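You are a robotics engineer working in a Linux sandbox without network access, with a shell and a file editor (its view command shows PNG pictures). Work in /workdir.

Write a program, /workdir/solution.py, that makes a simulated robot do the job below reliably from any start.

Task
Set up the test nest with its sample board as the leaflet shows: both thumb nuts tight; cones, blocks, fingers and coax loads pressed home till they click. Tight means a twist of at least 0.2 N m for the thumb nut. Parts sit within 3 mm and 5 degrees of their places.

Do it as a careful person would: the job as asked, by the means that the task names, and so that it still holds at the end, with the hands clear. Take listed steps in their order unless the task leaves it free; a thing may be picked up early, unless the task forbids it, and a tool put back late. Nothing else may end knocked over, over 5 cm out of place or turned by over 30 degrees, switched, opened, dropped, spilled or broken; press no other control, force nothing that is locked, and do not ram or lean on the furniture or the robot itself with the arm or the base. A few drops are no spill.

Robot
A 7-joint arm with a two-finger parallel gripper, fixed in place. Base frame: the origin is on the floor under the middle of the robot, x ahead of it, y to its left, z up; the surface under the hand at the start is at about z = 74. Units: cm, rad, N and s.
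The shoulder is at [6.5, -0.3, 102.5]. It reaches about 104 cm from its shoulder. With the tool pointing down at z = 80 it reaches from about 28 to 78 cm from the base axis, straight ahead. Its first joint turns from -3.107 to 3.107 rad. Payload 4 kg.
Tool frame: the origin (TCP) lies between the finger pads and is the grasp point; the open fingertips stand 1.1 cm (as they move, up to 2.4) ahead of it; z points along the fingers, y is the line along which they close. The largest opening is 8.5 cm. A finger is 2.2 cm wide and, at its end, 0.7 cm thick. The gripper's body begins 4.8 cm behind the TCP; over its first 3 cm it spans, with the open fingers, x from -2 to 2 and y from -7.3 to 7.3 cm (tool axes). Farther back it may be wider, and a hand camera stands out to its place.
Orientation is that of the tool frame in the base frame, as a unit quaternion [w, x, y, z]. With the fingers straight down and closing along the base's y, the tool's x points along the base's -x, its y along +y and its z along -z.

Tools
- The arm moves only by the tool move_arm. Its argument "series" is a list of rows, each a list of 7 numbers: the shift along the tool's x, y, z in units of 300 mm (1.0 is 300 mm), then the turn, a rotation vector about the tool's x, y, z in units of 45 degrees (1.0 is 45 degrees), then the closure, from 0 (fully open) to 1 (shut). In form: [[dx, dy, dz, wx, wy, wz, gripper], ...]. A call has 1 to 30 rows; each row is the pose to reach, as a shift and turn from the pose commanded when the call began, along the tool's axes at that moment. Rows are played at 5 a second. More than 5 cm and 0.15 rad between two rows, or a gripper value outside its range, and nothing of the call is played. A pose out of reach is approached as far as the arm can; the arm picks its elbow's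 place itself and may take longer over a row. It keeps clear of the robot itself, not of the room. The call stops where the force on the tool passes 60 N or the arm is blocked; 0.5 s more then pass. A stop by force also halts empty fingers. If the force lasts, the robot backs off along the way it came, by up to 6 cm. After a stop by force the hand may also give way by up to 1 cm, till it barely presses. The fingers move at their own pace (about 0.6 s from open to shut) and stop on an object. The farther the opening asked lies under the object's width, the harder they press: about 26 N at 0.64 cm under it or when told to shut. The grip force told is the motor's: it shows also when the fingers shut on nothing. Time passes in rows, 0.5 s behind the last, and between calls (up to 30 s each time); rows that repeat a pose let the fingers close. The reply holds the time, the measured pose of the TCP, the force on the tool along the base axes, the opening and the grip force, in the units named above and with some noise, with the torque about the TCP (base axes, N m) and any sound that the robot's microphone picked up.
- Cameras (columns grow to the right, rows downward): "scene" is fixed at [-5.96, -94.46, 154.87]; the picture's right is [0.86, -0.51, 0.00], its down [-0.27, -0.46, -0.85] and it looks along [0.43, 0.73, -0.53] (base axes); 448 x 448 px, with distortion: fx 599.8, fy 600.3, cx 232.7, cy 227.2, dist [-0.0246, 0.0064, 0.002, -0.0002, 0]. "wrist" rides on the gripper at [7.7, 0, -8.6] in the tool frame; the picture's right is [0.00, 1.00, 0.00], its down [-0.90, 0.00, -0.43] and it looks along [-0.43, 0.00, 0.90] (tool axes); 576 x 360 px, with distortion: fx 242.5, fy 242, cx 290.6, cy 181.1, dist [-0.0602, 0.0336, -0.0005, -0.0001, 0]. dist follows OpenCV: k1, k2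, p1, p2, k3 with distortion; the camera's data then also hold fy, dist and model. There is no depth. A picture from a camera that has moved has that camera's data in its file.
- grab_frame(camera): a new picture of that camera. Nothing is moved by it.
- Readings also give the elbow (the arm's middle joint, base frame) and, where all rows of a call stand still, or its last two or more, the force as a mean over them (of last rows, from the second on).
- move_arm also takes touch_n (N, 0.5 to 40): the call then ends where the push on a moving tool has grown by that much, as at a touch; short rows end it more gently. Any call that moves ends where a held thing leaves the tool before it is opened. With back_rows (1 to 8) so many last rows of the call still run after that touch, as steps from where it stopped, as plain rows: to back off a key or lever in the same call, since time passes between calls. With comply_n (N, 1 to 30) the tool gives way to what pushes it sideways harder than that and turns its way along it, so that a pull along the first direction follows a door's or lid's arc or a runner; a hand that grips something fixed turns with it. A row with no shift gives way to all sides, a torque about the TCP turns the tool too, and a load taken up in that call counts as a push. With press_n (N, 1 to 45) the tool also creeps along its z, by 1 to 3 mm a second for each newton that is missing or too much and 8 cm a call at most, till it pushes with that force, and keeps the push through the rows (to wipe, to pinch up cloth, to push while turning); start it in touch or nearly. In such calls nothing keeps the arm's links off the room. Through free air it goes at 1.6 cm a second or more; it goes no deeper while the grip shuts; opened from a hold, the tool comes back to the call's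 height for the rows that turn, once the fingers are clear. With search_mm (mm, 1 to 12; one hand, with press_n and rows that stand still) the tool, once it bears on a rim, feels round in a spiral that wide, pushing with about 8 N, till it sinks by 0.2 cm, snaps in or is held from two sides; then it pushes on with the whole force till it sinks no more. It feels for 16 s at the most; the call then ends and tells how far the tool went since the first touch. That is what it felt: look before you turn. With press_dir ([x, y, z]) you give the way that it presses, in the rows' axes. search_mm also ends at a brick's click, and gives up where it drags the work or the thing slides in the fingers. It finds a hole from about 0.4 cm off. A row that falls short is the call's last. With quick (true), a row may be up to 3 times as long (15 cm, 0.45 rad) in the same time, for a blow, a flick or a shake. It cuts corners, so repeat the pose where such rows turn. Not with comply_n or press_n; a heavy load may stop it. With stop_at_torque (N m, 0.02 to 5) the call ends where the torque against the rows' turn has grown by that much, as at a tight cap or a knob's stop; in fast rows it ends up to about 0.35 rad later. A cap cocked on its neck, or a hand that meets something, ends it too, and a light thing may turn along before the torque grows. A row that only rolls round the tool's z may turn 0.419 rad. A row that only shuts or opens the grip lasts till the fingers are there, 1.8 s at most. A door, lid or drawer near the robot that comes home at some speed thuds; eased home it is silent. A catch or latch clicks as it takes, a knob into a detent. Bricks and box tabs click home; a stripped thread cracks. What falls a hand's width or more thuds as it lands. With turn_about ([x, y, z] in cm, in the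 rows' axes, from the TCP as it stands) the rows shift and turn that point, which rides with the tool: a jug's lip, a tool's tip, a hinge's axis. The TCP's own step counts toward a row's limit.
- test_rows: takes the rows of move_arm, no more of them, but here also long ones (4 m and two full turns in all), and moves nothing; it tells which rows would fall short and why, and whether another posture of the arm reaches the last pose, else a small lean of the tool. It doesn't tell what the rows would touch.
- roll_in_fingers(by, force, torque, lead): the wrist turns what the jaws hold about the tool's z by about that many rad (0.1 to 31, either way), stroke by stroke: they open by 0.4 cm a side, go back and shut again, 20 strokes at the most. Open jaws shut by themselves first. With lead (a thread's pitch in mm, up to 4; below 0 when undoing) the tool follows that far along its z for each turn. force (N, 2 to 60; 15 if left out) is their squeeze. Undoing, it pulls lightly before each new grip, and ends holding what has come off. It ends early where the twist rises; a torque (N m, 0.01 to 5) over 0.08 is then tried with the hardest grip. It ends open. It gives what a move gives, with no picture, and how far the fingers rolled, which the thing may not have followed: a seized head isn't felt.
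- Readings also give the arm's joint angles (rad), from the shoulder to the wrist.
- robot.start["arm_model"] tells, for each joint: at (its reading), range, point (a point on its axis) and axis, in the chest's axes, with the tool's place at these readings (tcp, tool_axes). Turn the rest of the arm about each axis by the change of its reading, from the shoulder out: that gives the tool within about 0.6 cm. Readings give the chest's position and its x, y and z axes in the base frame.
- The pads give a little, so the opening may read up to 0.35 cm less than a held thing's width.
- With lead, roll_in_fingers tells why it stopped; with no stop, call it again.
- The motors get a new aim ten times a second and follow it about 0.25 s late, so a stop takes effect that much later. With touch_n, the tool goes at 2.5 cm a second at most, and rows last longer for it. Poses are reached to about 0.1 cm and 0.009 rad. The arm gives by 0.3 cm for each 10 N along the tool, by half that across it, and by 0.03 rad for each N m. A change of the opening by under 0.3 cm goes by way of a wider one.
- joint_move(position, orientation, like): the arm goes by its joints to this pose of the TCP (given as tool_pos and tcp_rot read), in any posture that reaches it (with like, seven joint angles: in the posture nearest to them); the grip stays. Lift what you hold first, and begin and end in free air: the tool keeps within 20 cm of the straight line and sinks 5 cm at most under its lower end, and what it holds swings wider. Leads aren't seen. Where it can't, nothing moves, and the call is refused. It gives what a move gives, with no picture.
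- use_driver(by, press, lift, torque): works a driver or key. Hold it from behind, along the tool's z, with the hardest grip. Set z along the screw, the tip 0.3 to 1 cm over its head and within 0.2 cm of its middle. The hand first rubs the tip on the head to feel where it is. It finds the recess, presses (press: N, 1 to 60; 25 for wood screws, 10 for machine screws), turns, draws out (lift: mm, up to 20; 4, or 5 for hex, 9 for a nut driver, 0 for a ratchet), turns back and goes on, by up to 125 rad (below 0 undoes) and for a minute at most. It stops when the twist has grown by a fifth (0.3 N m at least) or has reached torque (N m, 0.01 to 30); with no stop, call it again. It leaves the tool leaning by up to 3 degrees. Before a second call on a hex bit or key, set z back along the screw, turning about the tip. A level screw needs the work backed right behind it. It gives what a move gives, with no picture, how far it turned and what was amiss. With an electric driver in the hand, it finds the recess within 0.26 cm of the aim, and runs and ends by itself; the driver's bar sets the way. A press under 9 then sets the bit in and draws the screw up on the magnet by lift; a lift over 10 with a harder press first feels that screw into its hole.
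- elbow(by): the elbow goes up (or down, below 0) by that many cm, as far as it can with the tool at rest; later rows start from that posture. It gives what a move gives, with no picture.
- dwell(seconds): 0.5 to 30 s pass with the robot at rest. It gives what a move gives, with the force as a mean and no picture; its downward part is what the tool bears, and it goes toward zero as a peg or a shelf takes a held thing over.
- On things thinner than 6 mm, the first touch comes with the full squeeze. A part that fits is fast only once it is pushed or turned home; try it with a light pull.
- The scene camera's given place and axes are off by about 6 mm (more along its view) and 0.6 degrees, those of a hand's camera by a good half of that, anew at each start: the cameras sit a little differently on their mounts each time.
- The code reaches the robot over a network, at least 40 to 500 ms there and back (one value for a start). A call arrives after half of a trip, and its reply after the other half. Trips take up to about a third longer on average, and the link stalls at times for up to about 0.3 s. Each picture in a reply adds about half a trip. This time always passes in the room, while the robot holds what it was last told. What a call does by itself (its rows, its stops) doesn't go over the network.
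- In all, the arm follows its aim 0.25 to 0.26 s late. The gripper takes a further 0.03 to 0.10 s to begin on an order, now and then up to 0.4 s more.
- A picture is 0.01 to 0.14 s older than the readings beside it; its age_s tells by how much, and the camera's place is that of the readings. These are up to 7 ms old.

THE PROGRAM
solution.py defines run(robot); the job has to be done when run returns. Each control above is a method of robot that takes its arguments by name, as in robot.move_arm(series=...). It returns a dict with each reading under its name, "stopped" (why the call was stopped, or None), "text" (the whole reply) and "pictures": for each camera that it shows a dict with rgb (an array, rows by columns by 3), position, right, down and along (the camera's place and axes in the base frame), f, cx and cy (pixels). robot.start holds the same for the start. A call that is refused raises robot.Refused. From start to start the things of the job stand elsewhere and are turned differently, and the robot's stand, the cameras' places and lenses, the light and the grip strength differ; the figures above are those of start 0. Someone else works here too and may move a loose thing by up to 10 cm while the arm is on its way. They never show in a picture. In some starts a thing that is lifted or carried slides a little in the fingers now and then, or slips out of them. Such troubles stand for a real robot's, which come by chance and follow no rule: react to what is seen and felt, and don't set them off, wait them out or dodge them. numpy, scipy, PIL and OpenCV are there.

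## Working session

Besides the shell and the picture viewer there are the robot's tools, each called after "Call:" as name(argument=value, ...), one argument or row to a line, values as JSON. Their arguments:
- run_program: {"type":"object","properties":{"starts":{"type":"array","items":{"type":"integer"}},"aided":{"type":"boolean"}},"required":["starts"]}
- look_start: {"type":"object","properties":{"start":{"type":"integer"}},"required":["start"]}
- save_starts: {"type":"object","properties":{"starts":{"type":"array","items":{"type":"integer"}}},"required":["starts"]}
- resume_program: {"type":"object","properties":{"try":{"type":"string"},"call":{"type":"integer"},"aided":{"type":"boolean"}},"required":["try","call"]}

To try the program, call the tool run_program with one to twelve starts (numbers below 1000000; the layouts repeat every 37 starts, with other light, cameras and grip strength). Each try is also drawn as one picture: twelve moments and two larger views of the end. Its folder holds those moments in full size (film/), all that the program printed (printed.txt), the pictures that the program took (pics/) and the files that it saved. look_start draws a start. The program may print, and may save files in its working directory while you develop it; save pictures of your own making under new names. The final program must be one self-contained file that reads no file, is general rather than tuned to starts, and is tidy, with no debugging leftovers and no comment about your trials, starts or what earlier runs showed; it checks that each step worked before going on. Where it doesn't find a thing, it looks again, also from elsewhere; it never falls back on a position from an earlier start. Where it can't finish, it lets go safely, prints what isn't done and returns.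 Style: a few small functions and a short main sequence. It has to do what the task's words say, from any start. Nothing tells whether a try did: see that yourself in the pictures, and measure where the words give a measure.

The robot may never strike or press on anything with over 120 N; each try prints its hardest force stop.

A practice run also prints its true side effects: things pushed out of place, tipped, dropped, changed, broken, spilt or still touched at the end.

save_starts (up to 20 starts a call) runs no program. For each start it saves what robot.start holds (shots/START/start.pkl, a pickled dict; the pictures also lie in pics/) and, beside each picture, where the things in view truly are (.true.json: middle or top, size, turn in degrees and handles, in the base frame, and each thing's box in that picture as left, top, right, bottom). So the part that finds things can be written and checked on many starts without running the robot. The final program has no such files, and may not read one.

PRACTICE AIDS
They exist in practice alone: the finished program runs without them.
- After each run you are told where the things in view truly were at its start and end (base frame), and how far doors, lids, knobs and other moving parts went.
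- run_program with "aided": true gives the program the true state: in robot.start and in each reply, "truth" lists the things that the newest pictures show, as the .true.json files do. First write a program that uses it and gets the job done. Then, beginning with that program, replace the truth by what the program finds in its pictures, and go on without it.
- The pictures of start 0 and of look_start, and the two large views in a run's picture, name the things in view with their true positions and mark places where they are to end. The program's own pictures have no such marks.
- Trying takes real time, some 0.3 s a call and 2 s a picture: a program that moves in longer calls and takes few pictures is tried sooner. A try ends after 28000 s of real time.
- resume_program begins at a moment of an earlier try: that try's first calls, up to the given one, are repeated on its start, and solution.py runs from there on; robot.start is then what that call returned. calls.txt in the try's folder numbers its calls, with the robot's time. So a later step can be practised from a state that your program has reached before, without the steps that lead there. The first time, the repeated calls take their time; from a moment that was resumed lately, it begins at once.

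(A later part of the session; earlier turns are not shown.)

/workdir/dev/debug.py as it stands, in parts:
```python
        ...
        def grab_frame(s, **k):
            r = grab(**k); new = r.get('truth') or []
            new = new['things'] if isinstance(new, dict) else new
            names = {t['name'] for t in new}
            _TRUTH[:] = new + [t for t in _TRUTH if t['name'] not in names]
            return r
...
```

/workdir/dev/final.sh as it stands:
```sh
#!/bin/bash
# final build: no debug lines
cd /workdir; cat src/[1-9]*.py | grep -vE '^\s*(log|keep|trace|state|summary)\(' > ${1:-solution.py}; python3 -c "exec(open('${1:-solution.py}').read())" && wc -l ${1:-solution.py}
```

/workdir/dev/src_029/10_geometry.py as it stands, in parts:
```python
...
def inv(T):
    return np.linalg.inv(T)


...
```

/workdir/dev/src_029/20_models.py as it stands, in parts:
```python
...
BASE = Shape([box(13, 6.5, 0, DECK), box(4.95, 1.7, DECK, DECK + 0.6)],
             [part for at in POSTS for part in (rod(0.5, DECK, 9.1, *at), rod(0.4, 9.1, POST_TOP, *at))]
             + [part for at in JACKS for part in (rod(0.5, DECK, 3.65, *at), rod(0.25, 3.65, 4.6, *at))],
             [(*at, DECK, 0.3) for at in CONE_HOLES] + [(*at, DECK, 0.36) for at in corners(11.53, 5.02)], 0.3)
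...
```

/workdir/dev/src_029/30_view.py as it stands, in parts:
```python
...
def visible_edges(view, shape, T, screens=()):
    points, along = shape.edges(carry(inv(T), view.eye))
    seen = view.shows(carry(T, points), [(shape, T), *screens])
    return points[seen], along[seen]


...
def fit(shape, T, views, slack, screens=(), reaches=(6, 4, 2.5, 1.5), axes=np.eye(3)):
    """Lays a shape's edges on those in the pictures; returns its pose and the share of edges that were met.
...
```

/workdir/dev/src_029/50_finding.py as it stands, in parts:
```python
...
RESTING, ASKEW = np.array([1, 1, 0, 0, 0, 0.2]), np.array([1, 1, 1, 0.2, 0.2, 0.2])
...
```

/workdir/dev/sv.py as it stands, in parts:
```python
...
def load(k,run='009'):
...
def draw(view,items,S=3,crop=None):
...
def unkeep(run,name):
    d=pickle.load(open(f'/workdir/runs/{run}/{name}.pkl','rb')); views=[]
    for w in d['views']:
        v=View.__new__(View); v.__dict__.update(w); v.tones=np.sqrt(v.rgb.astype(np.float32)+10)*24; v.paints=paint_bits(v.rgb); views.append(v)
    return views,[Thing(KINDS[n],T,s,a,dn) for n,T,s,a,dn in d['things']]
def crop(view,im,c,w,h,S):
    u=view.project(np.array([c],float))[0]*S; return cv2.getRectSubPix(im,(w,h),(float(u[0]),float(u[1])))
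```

View /workdir/runs/029_start146/film.png

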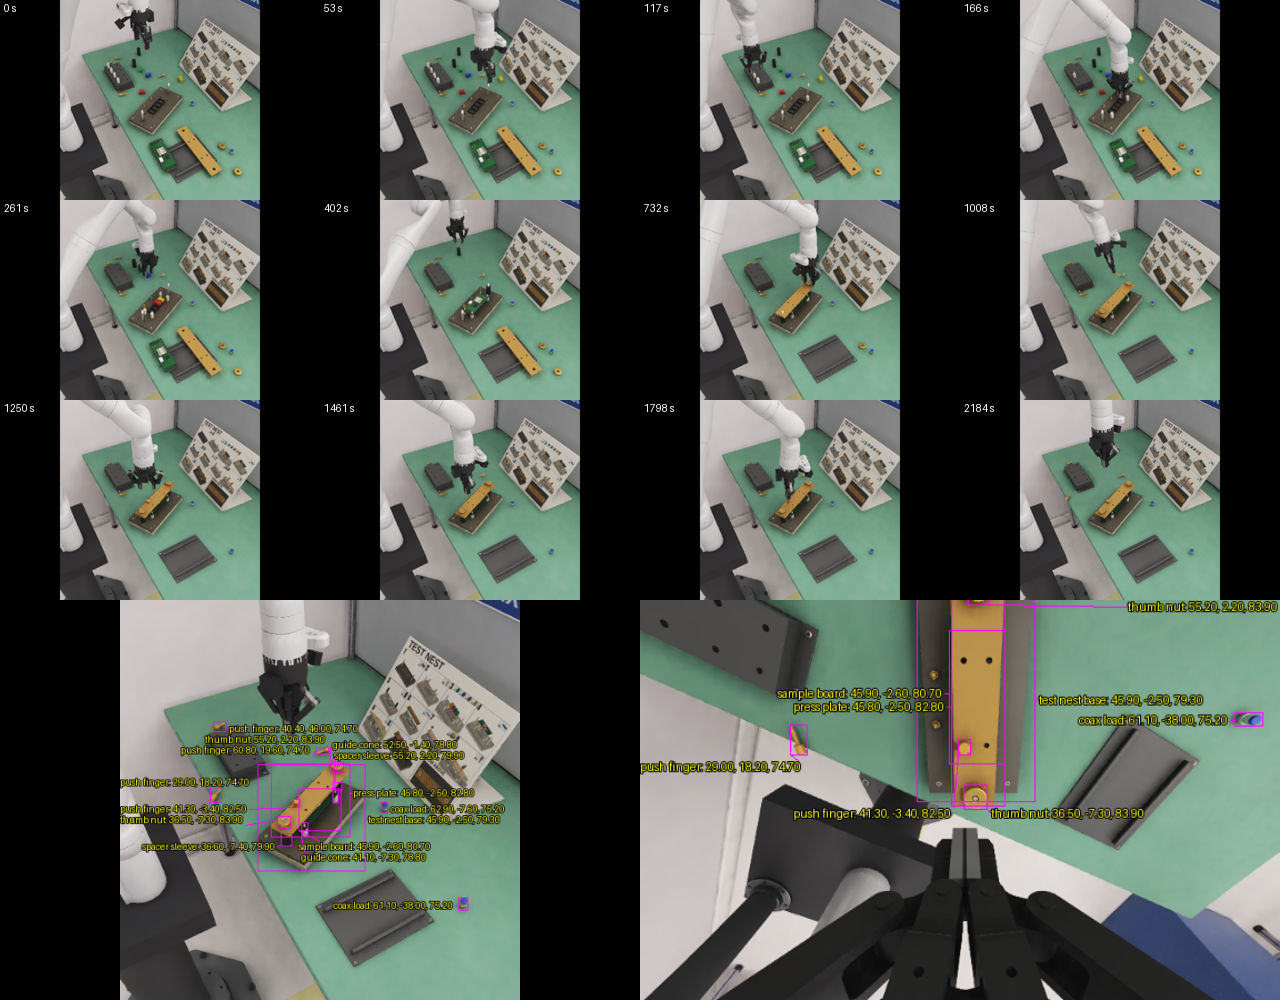

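```bash
cd /workdir; cat dev/sv.py; cat dev/at.py; python3 - <<'E'
import pickle, cv2, numpy as np
ims=[]
for n in ['048_see','049_see','050_mishap','053_see','054_see','055_hold']:
    d=pickle.load(open(f'runs/029_start146/{n}.pkl','rb'))
    ims.append(d['views'][0]['rgb'])
im=np.vstack([np.hstack(ims[i:i+2]) for i in (0,2,4)])
cv2.imwrite('v/a.png',cv2.resize(im[...,::-1],None,fx=1.3,fy=1.3))
E
sed -n 205,235p runs/029_start146/trace.txt | cut -c1-330
```

```text
import pickle,time,glob,json,sys,os
for f in sorted(glob.glob('/workdir/src/[1-8]*.py')): exec(compile(open(f).read(),f,'exec'))
np.set_printoptions(precision=2,suppress=True,linewidth=200)
def P(x,y,z,yaw=0): return shift(x,y,z)@turn(yaw*Z)
def load(k,run='009'):
    d=f'/workdir/runs/{run}_start{k}/'; pics=[pickle.load(open(d+f'S{i}.pkl','rb')) for i in range(len(glob.glob(d+'S*.pkl')))]
    views=[]
    for p in pics:
        T=shift(p['tool_pos']); T[:3,:3]=p['R']; views.append(View(p,T,inv(T)@camera_pose(p))); [views[-1].cover(carry(T,list(itertools.product(*(b+[-.2,.2]))))) for b in hand_boxes(8.54)[:8]]
    truth=json.load(open(f'/workdir/shots/{k%37}/pics/000_scene.true.json'))
    truth=truth if isinstance(truth,list) else truth['things']
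    for p in pics:
        for t in p['truth'] or []:
            if not any(o['name']==t['name'] and norm(np.subtract(o['centre'],t['centre']))<.6 for o in truth): truth.append(t)
    return views,truth
class Th:
    def __init__(s,shape,pose,name=''): s.shape=shape; s.pose=pose; s.name=name
    at=property(lambda s:s.pose[:3,3])
SH={'test nest base':BASE,'sample board':BOARD,'spacer sleeve':SLEEVE,'press plate':PLATE,'guide cone':CONE,'probe block':BLOCK,'thumb nut':NUT,'push finger':FINGER}
def true_things(truth):
    out=[]
    for t in truth:
        sh=SH.get(t['name'])
        if sh is None: print('other',t); continue
        c=np.array(t['centre']); y=np.radians(t['yaw'])
        if t['name']=='push finger':
            if t['tilt']<80: continue
            T=P(*c,y)@turn(np.pi/2*X)@shift(-sh.middle)
        elif t['tilt']>2: continue
        else: T=P(c[0],c[1],t['foot_top_z'][0]+(1 if sh is CONE else 0),y)
        out.append(Th(sh,T,t['name']))
    return out
def draw(view,items,S=3,crop=None):
    im=cv2.resize(view.rgb[:,:,::-1],None,fx=S,fy=S,interpolation=cv2.INTER_CUBIC)
    for sh,T in items:
        e=visible_edges(view,sh,T,[i for i in items if i[1] is not T])[0]
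        if len(e):
            for u in view.project(carry(T,e)): cv2.circle(im,tuple(int(x) for x in ((u+.5)*S-.5)*16),11,(255,0,255),-1,cv2.LINE_AA,4)
    if crop is not None:
        c,w,h=crop; u=view.project(np.array([c],float))[0]*S; im=cv2.getRectSubPix(im,(w,h),(float(u[0]),float(u[1])))
    return im
def unkeep(run,name):
    d=pickle.load(open(f'/workdir/runs/{run}/{name}.pkl','rb')); views=[]
    for w in d['views']:
        v=View.__new__(View); v.__dict__.update(w); v.tones=np.sqrt(v.rgb.astype(np.float32)+10)*24; v.paints=paint_bits(v.rgb); views.append(v)
    return views,[Thing(KINDS[n],T,s,a,dn) for n,T,s,a,dn in d['things']]
def crop(view,im,c,w,h,S):
    u=view.project(np.array([c],float))[0]*S; return cv2.getRectSubPix(im,(w,h),(float(u[0]),float(u[1])))
# usage: at.py run/name x,y,z [n] ... : crops of the n nearest views round a point, raw and with known things
exec(open('/workdir/dev/sv.py').read())
rows=[]; W=int(os.environ.get('W',240)); S=int(os.environ.get('S',3))
for a,p in zip(sys.argv[1::2],sys.argv[2::2]):
    run,n=a.split('/'); f=glob.glob(f'runs/{run}/{n}*.pkl')[0]; at=np.array(eval(p),float)
    views,things=unkeep(run,os.path.basename(f)[:-4])
    vs=sorted([v for v in views if v.shows(at[None])[0]],key=lambda v:norm(v.eye-at))[:4]
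    it=[(t.shape,t.pose) for t in things if t.shape is not LEAFLET and norm(t.at-at)<t.shape.radius+8]
    rows.append(np.hstack([crop(v,draw(v,it*(i==4),S),at,W,W,S) for i,v in enumerate((vs*4)[:4]+vs[:1])]))
cv2.imwrite('v/a.png',np.vstack(rows))
time: 434.9 | tool_pos: [49.47, -30.5, 83.2] | tcp_rot: [-0.001, 0.708, -0.707, 0.0] | wrist_force: [-0.4, 0.3, 0.2] | moment: [0.0, 0.01, 0.01] | grip_width: 8.12 | gripper_force: 0.1 | joint angles: [-0.44, 0.749, 0.298, 1.504, -0.255, 0.927, -0.752]
time: 436.3 | tool_pos: [49.48, -30.46, 83.22] | tcp_rot: [-0.001, 0.708, -0.707, 0.0] | wrist_force: [0.4, 0.5, -0.5] | mean force: [-0.07, -0.03, 0.09] | moment: [0.0, -0.01, -0.02] | grip_width: 6.11 | gripper_force: 0.0 | joint angles: [-0.44, 0.747, 0.297, 1.506, -0.255, 0.925, -0.752]
time: 437.2 | tool_pos: [49.46, -30.56, 81.69] | tcp_rot: [-0.001, 0.708, -0.707, 0.0] | wrist_force: [-0.6, 0.0, -0.6] | moment: [0.02, -0.01, -0.02] | grip_width: 6.11 | gripper_force: 0.1 | joint angles: [-0.445, 0.771, 0.291, 1.517, -0.264, 0.892, -0.745]
time: 439.6 | tool_pos: [49.53, -30.51, 77.54] | tcp_rot: [-0.001, 0.708, -0.707, 0.0] | wrist_force: [0.0, 0.6, 0.2] | moment: [0.03, 0.0, 0.0] | grip_width: 6.11 | gripper_force: 0.2 | joint angles: [-0.454, 0.84, 0.272, 1.539, -0.286, 0.803, -0.728]
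time: 440.7 | tool_pos: [49.44, -30.42, 77.2] | tcp_rot: [-0.001, 0.708, -0.707, 0.0] | wrist_force: [0.2, 0.1, 0.5] | moment: [0.01, -0.01, 0.01] | grip_width: 6.11 | gripper_force: 0.1 | joint angles: [-0.454, 0.843, 0.272, 1.546, -0.288, 0.792, -0.726]
time: 442.4 | tool_pos: [49.45, -30.42, 77.23] | tcp_rot: [-0.001, 0.708, -0.707, -0.001] | wrist_force: [-0.2, 0.9, 0.9] | mean force: [0.02, -0.01, 0.36] | moment: [0.15, 0.12, 0.02] | grip_width: 5.02 | gripper_force: 24.6 | joint angles: [-0.454, 0.843, 0.272, 1.545, -0.288, 0.794, -0.728]
time: 443.8 | tool_pos: [49.47, -30.46, 79.19] | tcp_rot: [-0.001, 0.708, -0.707, 0.0] | wrist_force: [-0.4, -0.3, -1.3] | moment: [-0.02, 0.03, -0.04] | grip_width: 5.02 | gripper_force: 25.0 | joint angles: [-0.449, 0.81, 0.283, 1.536, -0.278, 0.836, -0.735]
time: 446.3 | tool_pos: [49.6, -30.65, 89.14] | tcp_rot: [-0.001, 0.708, -0.707, 0.0] | wrist_force: [-0.5, -0.3, -0.1] | moment: [-0.03, -0.03, -0.01] | grip_width: 0.0 | gripper_force: 18.3 | joint angles: [-0.428, 0.674, 0.325, 1.433, -0.23, 1.072, -0.771] | stopped in row 3: the held thing left the tool; the commanded pose i
time: 447.3 | tool_pos: [49.6, -30.65, 89.16] | tcp_rot: [-0.001, 0.708, -0.707, 0.0] | wrist_force: [-0.3, 0.7, 1.0] | mean force: [-0.7, 0.03, -0.43] | moment: [-0.04, -0.01, 0.01] | grip_width: 0.0 | gripper_force: 18.7 | joint angles: [-0.428, 0.674, 0.325, 1.433, -0.23, 1.072, -0.771] | stopped in row 1: the held thing left
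time: 449.4 | tool_pos: [49.58, -30.65, 89.24] | tcp_rot: [-0.001, 0.708, -0.707, 0.0] | wrist_force: [-0.5, -0.3, -0.4] | mean force: [0.13, -0.12, -0.05] | moment: [0.01, 0.01, 0.0] | grip_width: 5.74 | gripper_force: 0.0 | joint angles: [-0.428, 0.672, 0.325, 1.431, -0.23, 1.075, -0.771]
time: 450.6 | tool_pos: [49.6, -30.66, 92.36] | tcp_rot: [-0.001, 0.708, -0.707, 0.001] | wrist_force: [0.1, -0.4, 0.6] | moment: [0.0, 0.02, 0.01] | grip_width: 5.74 | gripper_force: 0.1 | joint angles: [-0.424, 0.637, 0.335, 1.388, -0.218, 1.152, -0.784]
time: 451.4 | tool_pos: [49.54, -30.64, 94.87] | tcp_rot: [-0.001, 0.708, -0.707, 0.0] | wrist_force: [0.9, -0.7, -0.3] | moment: [-0.01, -0.02, -0.04] | grip_width: 5.74 | gripper_force: 0.1 | joint angles: [-0.421, 0.613, 0.34, 1.346, -0.208, 1.218, -0.792]
time: 454.6 | tool_pos: [48.69, -30.29, 95.02] | tcp_rot: [0.053, 0.939, -0.296, 0.165] | wrist_force: [0.0, 0.4, -0.1] | moment: [0.01, -0.02, 0.0] | grip_width: 5.74 | gripper_force: 0.1 | joint angles: [-0.607, 0.379, 0.017, 1.778, -0.014, 0.634, 0.021]
time: 457.6 | tool_pos: [49.16, -32.8, 94.98] | tcp_rot: [-0.075, -0.652, 0.752, -0.064] | wrist_force: [-0.9, -0.3, -0.2] | moment: [-0.01, 0.01, -0.02] | grip_width: 5.74 | gripper_force: 0.1 | joint angles: [-0.309, 0.586, 0.403, 1.419, -0.051, 1.08, -1.051]
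time: 465.3 | tool_pos: [51.58, -29.91, 94.93] | tcp_rot: [-0.024, 0.966, 0.24, 0.097] | wrist_force: [-0.6, 0.2, -0.1] | moment: [-0.02, 0.0, 0.01] | grip_width: 5.74 | gripper_force: 0.0 | joint angles: [-0.7, 0.579, -0.021, 1.4, -0.194, 1.093, 1.253]
time: 477.1 | tool_pos: [63.69, -31.07, 94.96] | tcp_rot: [-0.071, -0.702, 0.706, -0.068] | wrist_force: [-0.1, -0.2, -0.5] | moment: [0.01, -0.01, 0.0] | grip_width: 5.74 | gripper_force: 0.0 | joint angles: [-0.408, 0.86, 0.005, 0.855, 0.183, 1.353, -1.197]
time: 478.0 | tool_pos: [63.54, -30.98, 92.03] | tcp_rot: [-0.07, -0.702, 0.705, -0.071] | wrist_force: [-0.6, 1.0, -0.1] | moment: [0.02, -0.02, -0.01] | grip_width: 5.74 | gripper_force: 0.1 | joint angles: [-0.405, 0.867, 0.01, 0.939, 0.185, 1.26, -1.215]
time: 486.1 | tool_pos: [64.79, -29.57, 92.18] | tcp_rot: [-0.029, 0.948, 0.302, 0.095] | wrist_force: [-0.5, 0.2, -0.2] | moment: [0.0, -0.04, 0.01] | grip_width: 5.74 | gripper_force: 0.1 | joint angles: [-0.565, 0.88, -0.031, 0.911, -0.164, 1.272, 1.206]
time: 491.0 | tool_pos: [60.63, -31.13, 90.86] | tcp_rot: [0.15, 0.971, -0.168, 0.081] | wrist_force: [0.2, 0.9, 0.0] | moment: [0.0, 0.0, -0.01] | grip_width: 5.74 | gripper_force: 0.0 | joint angles: [-0.377, 0.712, 0.033, 1.33, 0.3, 0.89, -0.108]
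time: 495.3 | tool_pos: [60.69, -25.61, 92.16] | tcp_rot: [0.141, 0.843, -0.449, 0.26] | wrist_force: [0.2, 0.1, -0.3] | moment: [-0.02, 0.02, -0.02] | grip_width: 5.74 | gripper_force: 0.0 | joint angles: [-0.204, 0.562, 0.058, 1.716, 0.768, 0.532, -1.34]
time: 496.2 | tool_pos: [60.75, -25.63, 91.26] | tcp_rot: [0.141, 0.843, -0.449, 0.26] | wrist_force: [0.3, 0.0, -0.2] | moment: [0.01, 0.02, -0.04] | grip_width: 5.74 | gripper_force: 0.1 | joint angles: [-0.194, 0.576, 0.073, 1.723, 0.78, 0.511, -1.361]
time: 502.8 | tool_pos: [60.75, -25.64, 91.27] | tcp_rot: [0.141, 0.843, -0.449, 0.26] | wrist_force: [0.3, -1.0, 0.2] | mean force: [-0.12, 0.2, 0.09] | moment: [0.03, 0.02, -0.02] | grip_width: 8.1 | gripper_force: 0.0 | joint angles: [-0.194, 0.576, 0.072, 1.723, 0.78, 0.511, -1.361]
time: 505.0 | tool_pos: [63.95, -29.49, 86.98] | tcp_rot: [-0.071, -0.701, 0.706, -0.071] | wrist_force: [0.2, -0.5, -0.7] | moment: [0.0, 0.0, -0.04] | grip_width: 8.1 | gripper_force: 0.0 | joint angles: [-0.417, 0.909, -0.079, 1.025, 0.274, 1.15, -1.311]
time: 513.4 | tool_pos: [63.74, -30.31, 87.04] | tcp_rot: [-0.032, 0.947, 0.304, 0.095] | wrist_force: [0.6, 0.5, 0.3] | moment: [-0.03, 0.04, 0.0] | grip_width: 8.1 | gripper_force: 0.2 | joint angles: [-0.583, 0.913, -0.021, 1.012, -0.187, 1.152, 1.264]
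time: 515.2 | tool_pos: [63.24, -28.71, 82.9] | tcp_rot: [0.086, 0.902, 0.423, -0.006] | wrist_force: [0.0, -0.6, -0.3] | moment: [0.0, 0.02, -0.02] | grip_width: 8.1 | gripper_force: 0.0 | joint angles: [-0.365, 0.894, 0.089, 1.192, 0.065, 0.935, 1.258]
time: 516.6 | tool_pos: [63.23, -28.72, 82.9] | tcp_rot: [0.086, 0.902, 0.423, -0.006] | wrist_force: [0.1, 0.3, -1.1] | mean force: [0.1, 0.09, 0.14] | moment: [0.03, 0.02, -0.01] | grip_width: 6.13 | gripper_force: 0.1 | joint angles: [-0.365, 0.894, 0.089, 1.192, 0.065, 0.935, 1.258]
time: 517.5 | tool_pos: [63.63, -29.17, 81.44] | tcp_rot: [0.08, 0.903, 0.423, -0.01] | wrist_force: [-0.2, -0.1, 0.5] | moment: [-0.02, 0.04, 0.01] | grip_width: 6.13 | gripper_force: 0.0 | joint angles: [-0.391, 0.934, 0.049, 1.152, 0.098, 0.951, 1.243]
time: 519.9 | tool_pos: [63.86, -29.78, 77.45] | tcp_rot: [0.08, 0.902, 0.424, -0.01] | wrist_force: [1.3, 0.2, -0.1] | moment: [-0.02, 0.01, 0.0] | grip_width: 6.13 | gripper_force: 0.1 | joint angles: [-0.398, 0.998, 0.049, 1.155, 0.101, 0.883, 1.241]
time: 521.0 | tool_pos: [63.81, -29.93, 76.97] | tcp_rot: [0.08, 0.902, 0.424, -0.01] | wrist_force: [-0.8, 0.1, -0.5] | moment: [0.03, 0.02, -0.02] | grip_width: 6.13 | gripper_force: 0.0 | joint angles: [-0.4, 1.005, 0.049, 1.155, 0.101, 0.874, 1.243]
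time: 522.7 | tool_pos: [63.83, -29.95, 77.0] | tcp_rot: [0.08, 0.902, 0.424, -0.01] | wrist_force: [-0.7, -0.3, 0.8] | mean force: [-0.1, -0.04, 0.11] | moment: [-0.08, 0.04, -0.02] | grip_width: 5.03 | gripper_force: 24.1 | joint angles: [-0.401, 1.005, 0.049, 1.152, 0.101, 0.878, 1.243]
time: 524.1 | tool_pos: [63.94, -29.83, 78.97] | tcp_rot: [0.079, 0.902, 0.424, -0.01] | wrist_force: [0.0, -0.5, -1.9] | moment: [-0.04, 0.02, -0.01] | grip_width: 5.03 | gripper_force: 24.5 | joint angles: [-0.4, 0.979, 0.045, 1.14, 0.101, 0.918, 1.244]
```

View /workdir/v/a.png

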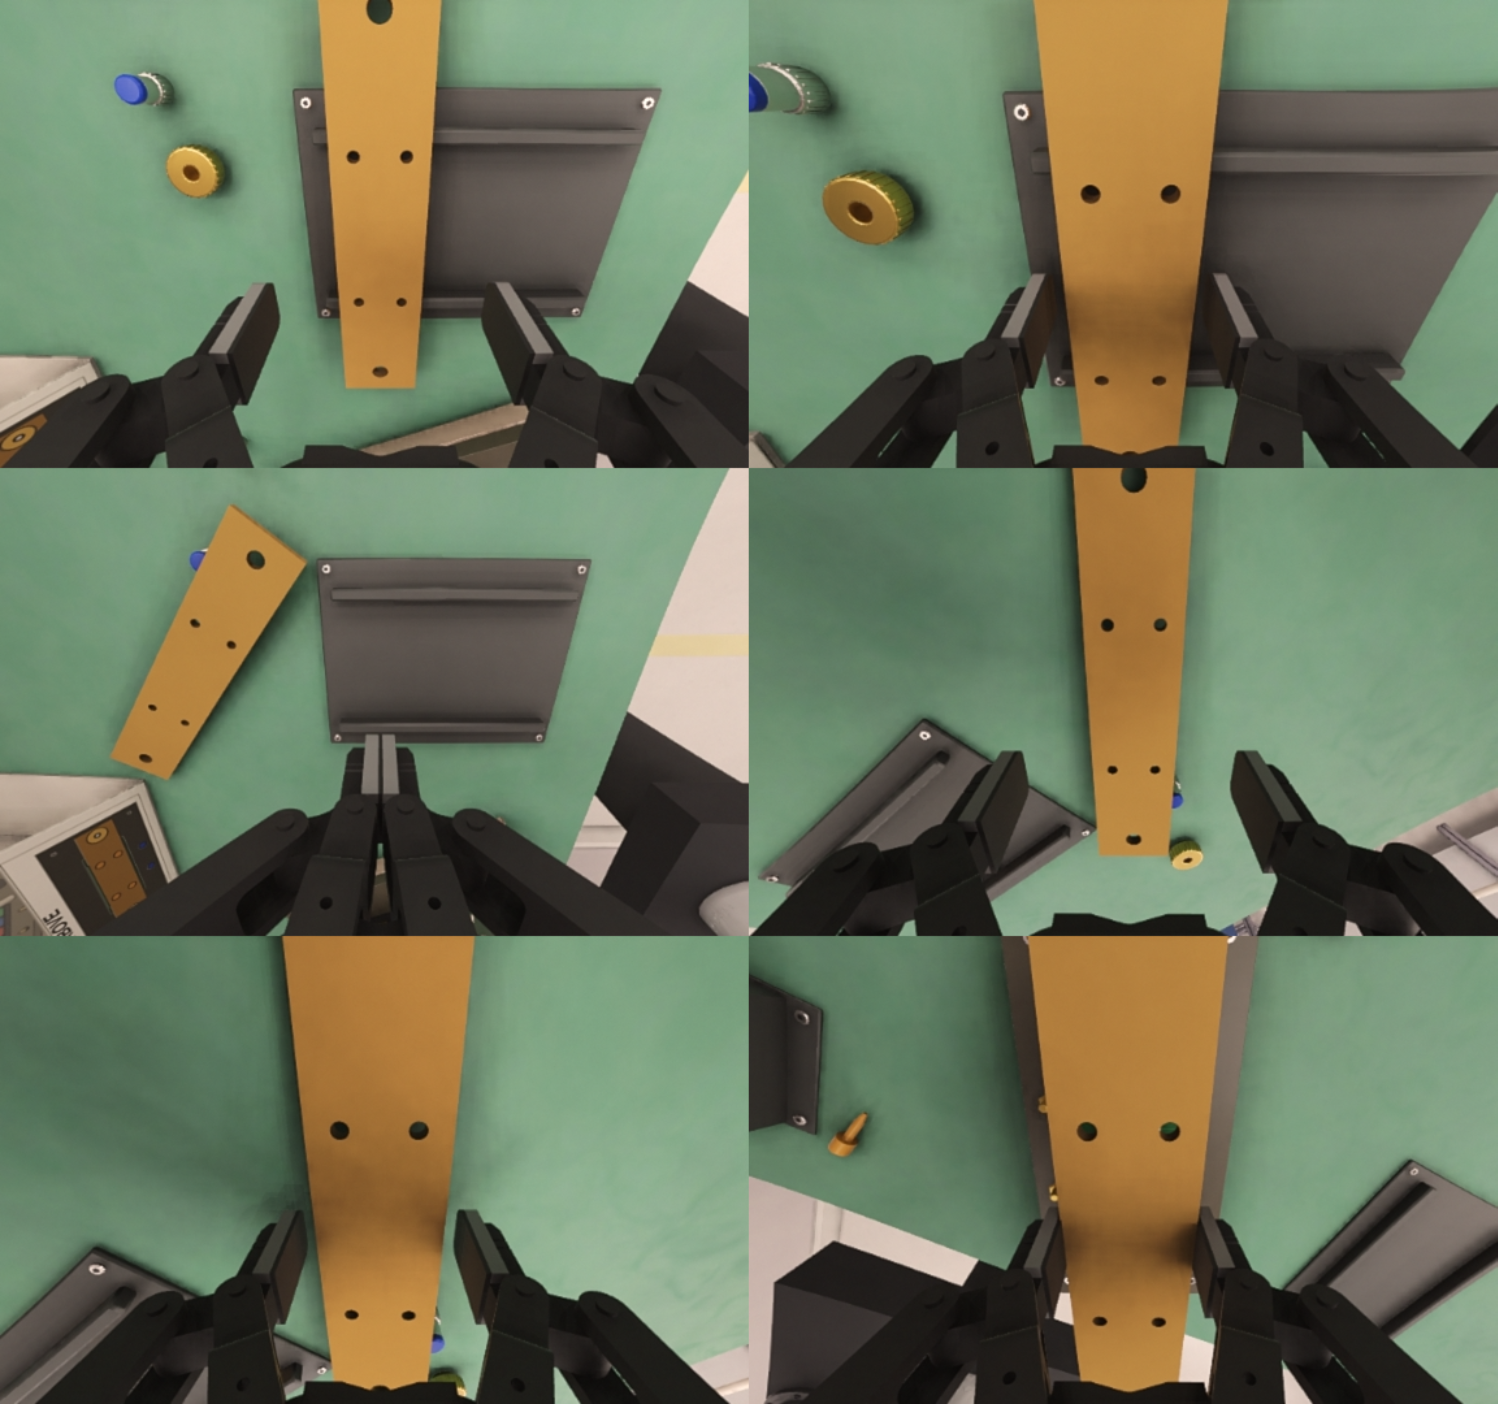

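```bash
cd /workdir; grep -nE " 44[0-9]\.[0-9]| 45[0-5]\.[0-9]" runs/029_start146/calls.txt | cut -c1-150 | head -20; cut -c1-200 runs/029_start145/log.txt | head -60
```

```text
277:277 440.7 s joint_move
278:278 442.4 s move_arm
279:279 443.8 s move_arm
280:280 446.3 s move_arm
281:281 446.4 s grab_frame
282:282 447.3 s move_arm
283:283 449.4 s move_arm
284:284 450.6 s move_arm
285:285 451.4 s move_arm
286:286 454.6 s joint_move
287:287 454.7 s grab_frame
survey 18 [ 8.13  0.26 -9.55] (0.43, 'nut') ['yellow block', 'nut', 'finger'] 17.23
  [001_survey]
survey 32 [ 8.13  0.26 -9.55] (0.43, 'nut') ['yellow block', 'nut', 'finger'] 23.69
  [002_survey]
cone direct 0.62 0.00 pitch 0.00 t=120.4 26.67
  see cone 1 0.72 [ 0.01  0.39 -0.  ] 0.00
  [003_see]
  see cone 1 0.79 [ 0.01  0.04 -0.  ] 0.01
  [004_see]
  gripped 1.37 1.40 [ 0.   -0.16  0.  ] [-2.7 -0.3  0.3]
  hold 0.20 2.34 [-0.01 -0.02 -0.03] [-0.1  -3.44 -0.01] 1.37
  [005_hold]
  see base 1 0.63 [0.12 0.33 0.  ] 0.19
  [006_see]
  bear [ 0.09 -0.02  0.93] [ 0.5 -1.9  5. ] 1.37 []
  search [-0.32  0.08  0.33] [ 0.4 -0.8 -0.3] 1.37 ['the tool went since the first touch: [-0.4, 0.08, -0.59]', 'stopped in row 8: it sank and bears again, or is held from two sides; the commanded pos
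  press 20 [-0.29  0.1  -0.09] [-6.6  0.3 19.7] 1.37 ['heard: snap']
cone direct 0.63 0.00 pitch 0.00 t=167.1 28.91
  see cone 1 0.78 [-0.31  0.38 -0.  ] 0.00
  [007_see]
  see cone 1 0.75 [ 0.04  0.02 -0.  ] 0.00
  [008_see]
  gripped 1.38 1.40 [-0.   -0.15  0.  ] [-2.4 -1.1  0.2]
  hold 0.29 1.94 [ 0.04 -0.03 -0.07] [-0.05  2.37  0.01] 1.38
  [009_hold]
  see base 1 0.60 [-0.16  0.22  0.  ] 0.33
  [010_see]
  bear [0.09 0.06 0.95] [-0.7 -0.5  5.7] 1.38 []
  search [-0.3  -0.12  0.43] [ 0.3  0.4 -0.6] 1.38 ['the tool went since the first touch: [-0.41, -0.18, -0.56]', 'stopped in row 8: it sank and bears again, or is held from two sides; the commanded p
  press 20 [-0.29 -0.1  -0.04] [-6.1 -1.  19.6] 1.38 ['heard: snap']
cone direct 0.63 0.00 pitch 0.00 t=203.3 30.96
  see cone 1 0.76 [-0.23 -0.44  0.  ] 0.00
  [011_see]
  see cone 1 0.72 [ 0.   -0.02 -0.  ] 0.00
  [012_see]
  gripped 1.38 1.40 [ 0.   -0.13  0.  ] [ 2.1  2.2 -0.5]
  hold 0.34 3.20 [-0.08  0.03  0.04] [ 0.12 -4.24  0.  ] 1.38
  [013_hold]
  see base 1 0.28 [-0.35 -0.1  -0.  ] 0.19
  [014_see]
  seek base 3 [(0.4714534263003627, array([62.12,  6.09, 79.35]), np.float64(0.9999999999999998), False)] 44.36 ('TRUE', [])
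  [015_seek]
  seek base 6 [(0.4353557959061436, array([62.02,  6.01, 79.35]), np.float64(0.9999999999999981), False)] 64.49 ('TRUE', [])
  [016_seek]
MISHAP the nest has been moved t=287.2 [57.16  8.41 95.33] 1.38
  [017_mishap]
  hold 0.30 0.59 [-0.02  0.02 -0.01] [ 0.07 -0.11  0.01] 1.38
  [018_hold]
  see base 1 0.53 [-0.25 -0.11  0.  ] 0.15
  [019_see]
  bear [0.12 0.02 0.91] [0.1 0.3 4.6] 1.38 []
  search [0.15 0.46 0.35] [-0.1  0.5  0.6] 1.38 ['the tool went since the first touch: [0.05, 0.44, -0.55]', 'stopped in row 8: it sank and bears again, or is held from two sides; the commanded pose i
  press 20 [ 0.2   0.34 -0.09] [-7.  -0.8 20.6] 1.38 ['heard: snap']
cone direct 0.61 0.00 pitch 0.00 t=331.1 65.36
  see cone 1 0.77 [-0.08  0.35 -0.  ] 0.00
  [020_see]
  see cone 1 0.77 [ 0.    0.01 -0.  ] 0.01
  [021_see]
  gripped 1.36 1.40 [-0.   -0.13 -0.  ] [-2.4 -1.4 -0.4]
  hold 0.24 0.76 [ 0.    0.01 -0.02] [ 0.02  0.66 -0.  ] 1.36
```

```bash
cd /workdir; cp solution.py dev/solution_debug_029.py; cat > solution.py <<'E'
def run(robot):
    r = robot.grab_frame(camera='wrist')
    t = r.get('truth') or []
    t = t['things'] if isinstance(t, dict) else t
    print([x for x in t if 'plate' in x['name']])
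E
grep -h "^survey" runs/02[4-9]_start*/log.txt | cut -c1-110
```

```text
survey 19 [ 7.34 -0.18 -8.76] (0.54, 'leaflet') [] 37.67
survey 19 [ 7.53 -0.01 -8.48] (0.54, 'holder') [] 41.96
survey 19 [ 7.64  0.12 -8.32] (0.36, 'leaflet') [] 37.74
survey 18 [ 7.39 -0.22 -8.85] (0.58, 'tray') [] 36.08
survey 17 [ 7.09  0.2  -8.52] (0.48, 'leaflet') [] 32.84
survey 19 [ 7.12 -0.04 -8.18] (0.49, 'leaflet') [] 34.70
survey 17 [ 7.37 -0.08 -8.49] (0.49, 'holder') [] 46.40
survey 19 [ 7.56  0.01 -7.96] (0.54, 'leaflet') [] 50.88
survey 19 [ 7.4   0.37 -8.62] (0.51, 'leaflet') [] 51.35
survey 19 [ 7.57  0.22 -8.72] (0.53, 'leaflet') ['finger'] 33.43
survey 34 [ 7.57  0.22 -8.72] (0.47, 'finger') [] 40.25
survey 18 [ 7.55  0.11 -8.42] (0.55, 'holder') [] 11.98
survey 19 [ 7.69 -0.09 -8.59] (0.45, 'leaflet') [] 16.39
survey 19 [ 7.82  0.06 -8.46] (0.52, 'tray') [] 12.00
survey 19 [ 7.87 -0.06 -8.95] (0.41, 'leaflet') [] 13.54
survey 19 [ 7.88  0.11 -8.61] (0.51, 'tray') [] 14.60
survey 19 [ 7.6   0.4  -8.63] (0.46, 'leaflet') [] 11.46
survey 19 [ 7.86 -0.28 -9.07] (0.54, 'leaflet') [] 10.38
survey 19 [ 7.67 -0.27 -8.46] (0.46, 'leaflet') [] 16.69
survey 19 [ 7.74  0.09 -8.8 ] (0.42, 'leaflet') [] 11.67
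survey 19 [ 7.62  0.23 -8.86] (0.46, 'leaflet') [] 12.50
survey 19 [ 7.38 -0.07 -8.27] (0.51, 'leaflet') [] 17.76
survey 19 [ 7.32  0.58 -8.16] (0.5, 'load') [] 15.97
survey 19 [ 7.7   0.27 -8.64] (0.52, 'tray') [] 12.98
survey 19 [ 8.22  0.05 -8.7 ] (0.46, 'tray') [] 15.52
survey 19 [ 7.6  -0.22 -8.8 ] (np.float64(0.47), 'tray') [] 10.94
survey 19 [ 8.01 -0.17 -8.74] (0.5, 'leaflet') [] 12.05
survey 20 [ 7.44  0.53 -8.55] (0.53, 'holder') [] 15.45
survey 19 [ 7.65 -0.28 -8.47] (0.44, 'leaflet') [] 20.38
survey 19 [ 8.05 -0.25 -8.71] (0.6, 'leaflet') [] 14.82
survey 18 [ 8.13 -0.22 -9.14] (0.55, 'load') [] 14.41
survey 17 [ 7.5   0.29 -8.86] (0.56, 'tray') [] 14.30
survey 19 [ 7.21  0.21 -8.08] (0.58, 'leaflet') [] 15.58
survey 17 [ 7.47  0.21 -8.92] (0.58, 'cone') [] 11.31
survey 19 [ 7.74 -0.11 -8.94] (0.53, 'leaflet') [] 12.96
survey 19 [ 7.49  0.11 -8.25] (0.45, 'leaflet') [] 18.20
survey 19 [ 7.78  0.37 -9.11] (0.53, 'leaflet') [] 13.74
survey 18 [ 8.13  0.26 -9.55] (0.43, 'nut') ['yellow block', 'nut', 'finger'] 17.23
survey 32 [ 8.13  0.26 -9.55] (0.43, 'nut') ['yellow block', 'nut', 'finger'] 23.69
survey 19 [ 7.64  0.08 -8.73] (0.57, 'holder') [] 10.75
survey 19 [ 7.97  0.16 -8.74] (0.47, 'leaflet') [] 11.59
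survey 19 [ 7.46 -0.18 -8.35] (0.53, 'tray') [] 11.68
```

Call:
resume_program(
  try="029_start146",
  call=283,
  aided=true,
)

```text
start 146: the program ran to its end; ended at 450 s after 1 calls; force stops 0; side effects: none; picture: runs/030_start146/film.png
truly, at the start (base frame, cm): test nest base middle [45.8, -2.5, 79.3], turned -153.0 degrees; sample board middle [36.2, -25.5, 76.2], turned -93.0 degrees; spacer sleeve middle [59.5, 45.6, 76.5], turned -27.0 degrees; spacer sleeve middle [51.7, 35.6, 76.5], turned -148.0 degrees; press plate middle [49.5, -30.5, 76.0], turned -90.0 degrees; guide cone middle [37.0, 38.0, 78.8], turned -90.0 degrees; guide cone middle [37.0, 33.0, 78.8], turned -90.0 degrees; guide cone middle [37.0, 28.0, 78.8], turned -90.0 degrees; guide cone middle [37.0, 23.0, 78.8], turned -90.0 degrees; probe block middle [68.3, 11.0, 75.3], turned 167.0 degrees; probe block middle [45.4, 12.5, 75.3], turned -110.0 degrees; probe block middle [54.5, 23.3, 75.3], turned 98.0 degrees; probe block middle [53.2, 30.0, 75.3], turned 152.0 degrees; thumb nut middle [57.2, -45.9, 74.7], turned 161.0 degrees; thumb nut middle [59.6, -33.9, 74.7], turned -14.0 degrees; push finger middle [60.8, 19.6, 74.7], turned 88.0 degrees
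truly, at the end (base frame, cm): test nest base middle [45.9, -2.5, 79.3], turned -153.0 degrees; sample board middle [45.9, -2.5, 80.7], turned -153.0 degrees; spacer sleeve middle [36.5, -7.3, 79.9], turned -73.0 degrees; spacer sleeve middle [55.2, 2.2, 79.9], turned 180.0 degrees; press plate middle [63.9, -30.0, 75.8], turned -130.0 degrees; guide cone middle [52.5, -1.4, 78.8], turned -138.0 degrees; guide cone middle [39.3, -3.7, 78.8], turned -140.0 degrees; guide cone middle [41.1, -7.2, 78.8], turned -153.0 degrees; probe block middle [47.0, -2.0, 78.7], turned -153.0 degrees; probe block middle [44.7, -3.1, 78.7], turned 27.0 degrees; probe block middle [42.5, -4.2, 78.7], turned 27.0 degrees; thumb nut middle [57.2, -45.9, 74.7], turned 161.0 degrees; push finger middle [60.8, 19.6, 74.7], turned 88.0 degrees; push finger middle [36.6, 16.1, 74.7], turned -111.0 degrees; push finger middle [46.5, 48.1, 74.7], turned -121.0 degrees; push finger middle [40.4, 46.0, 74.7], turned -72.0 degrees
[{'name': 'press plate', 'centre': [63.9, -30.0, 75.8], 'size': [24.4, 5.0, 0.8], 'yaw': -130.0, 'tilt': 170, 'foot_top_z': [74.0, 77.6]}]
```

```bash
cd /workdir; dev/final.sh; cat > dev/t40.py <<'E'
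exec(open('/workdir/dev/sv.py').read())
views,things=unkeep('029_start145','001_survey')
base=things[0]
print(len(views), base.at, base.score, inv(views[0].tool)@views[0].pose)
for i,v in enumerate(views): print(i, v.eye, len(visible_edges(v,BASE,base.pose)[0]), round(fit(BASE,base.pose,[v],RESTING,(),())[1],2))
vs=[v for v in views if len(visible_edges(v,BASE,base.pose)[0])>30][-8:]
ims=[crop(v,draw(v,[(BASE,base.pose)],2),base.at,640,480,2) for v in vs]
cv2.imwrite('v/a.png',np.vstack([np.hstack(ims[i:i+2]) for i in range(0,8,2)]))
E
python3 dev/t40.py
```

```text
1727 solution.py
18 [62.14  6.11 79.35] 0.49872210772084824 [[-0.   -0.9  -0.44  8.13]
 [ 1.   -0.    0.    0.26]
 [-0.   -0.44  0.9  -9.55]
 [ 0.    0.    0.    1.  ]]
0 [ 29.75  37.07 116.85] 611 0.55
1 [ 44.18  21.96 116.68] 959 0.64
2 [ 49.96   1.92 116.96] 902 0.67
3 [ 46.15 -18.7  116.79] 941 0.67
4 [ 32.73 -34.63 116.98] 477 0.61
5 [ 44.95 -50.34 116.85] 33 0.86
6 [ 58.92 -35.64 116.84] 330 0.71
7 [ 67.5  -17.38 116.87] 767 0.53
8 [ 69.75   2.7  116.63] 832 0.65
9 [ 65.67  22.73 116.73] 642 0.78
10 [ 55.62  40.23 116.95] 449 0.66
11 [ 40.56  53.57 116.83] 146 0.45
12 [ 54.9   -2.68 103.81] 768 0.23
13 [ 65.19   1.39 106.16] 763 0.17
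14 [ 74.36   7.5  103.98] 842 0.73
15 [ 63.94  11.4  106.14] 759 0.46
16 [ 53.02  13.1  104.  ] 873 0.22
17 [ 58.44   5.83 106.35] 721 0.66
```

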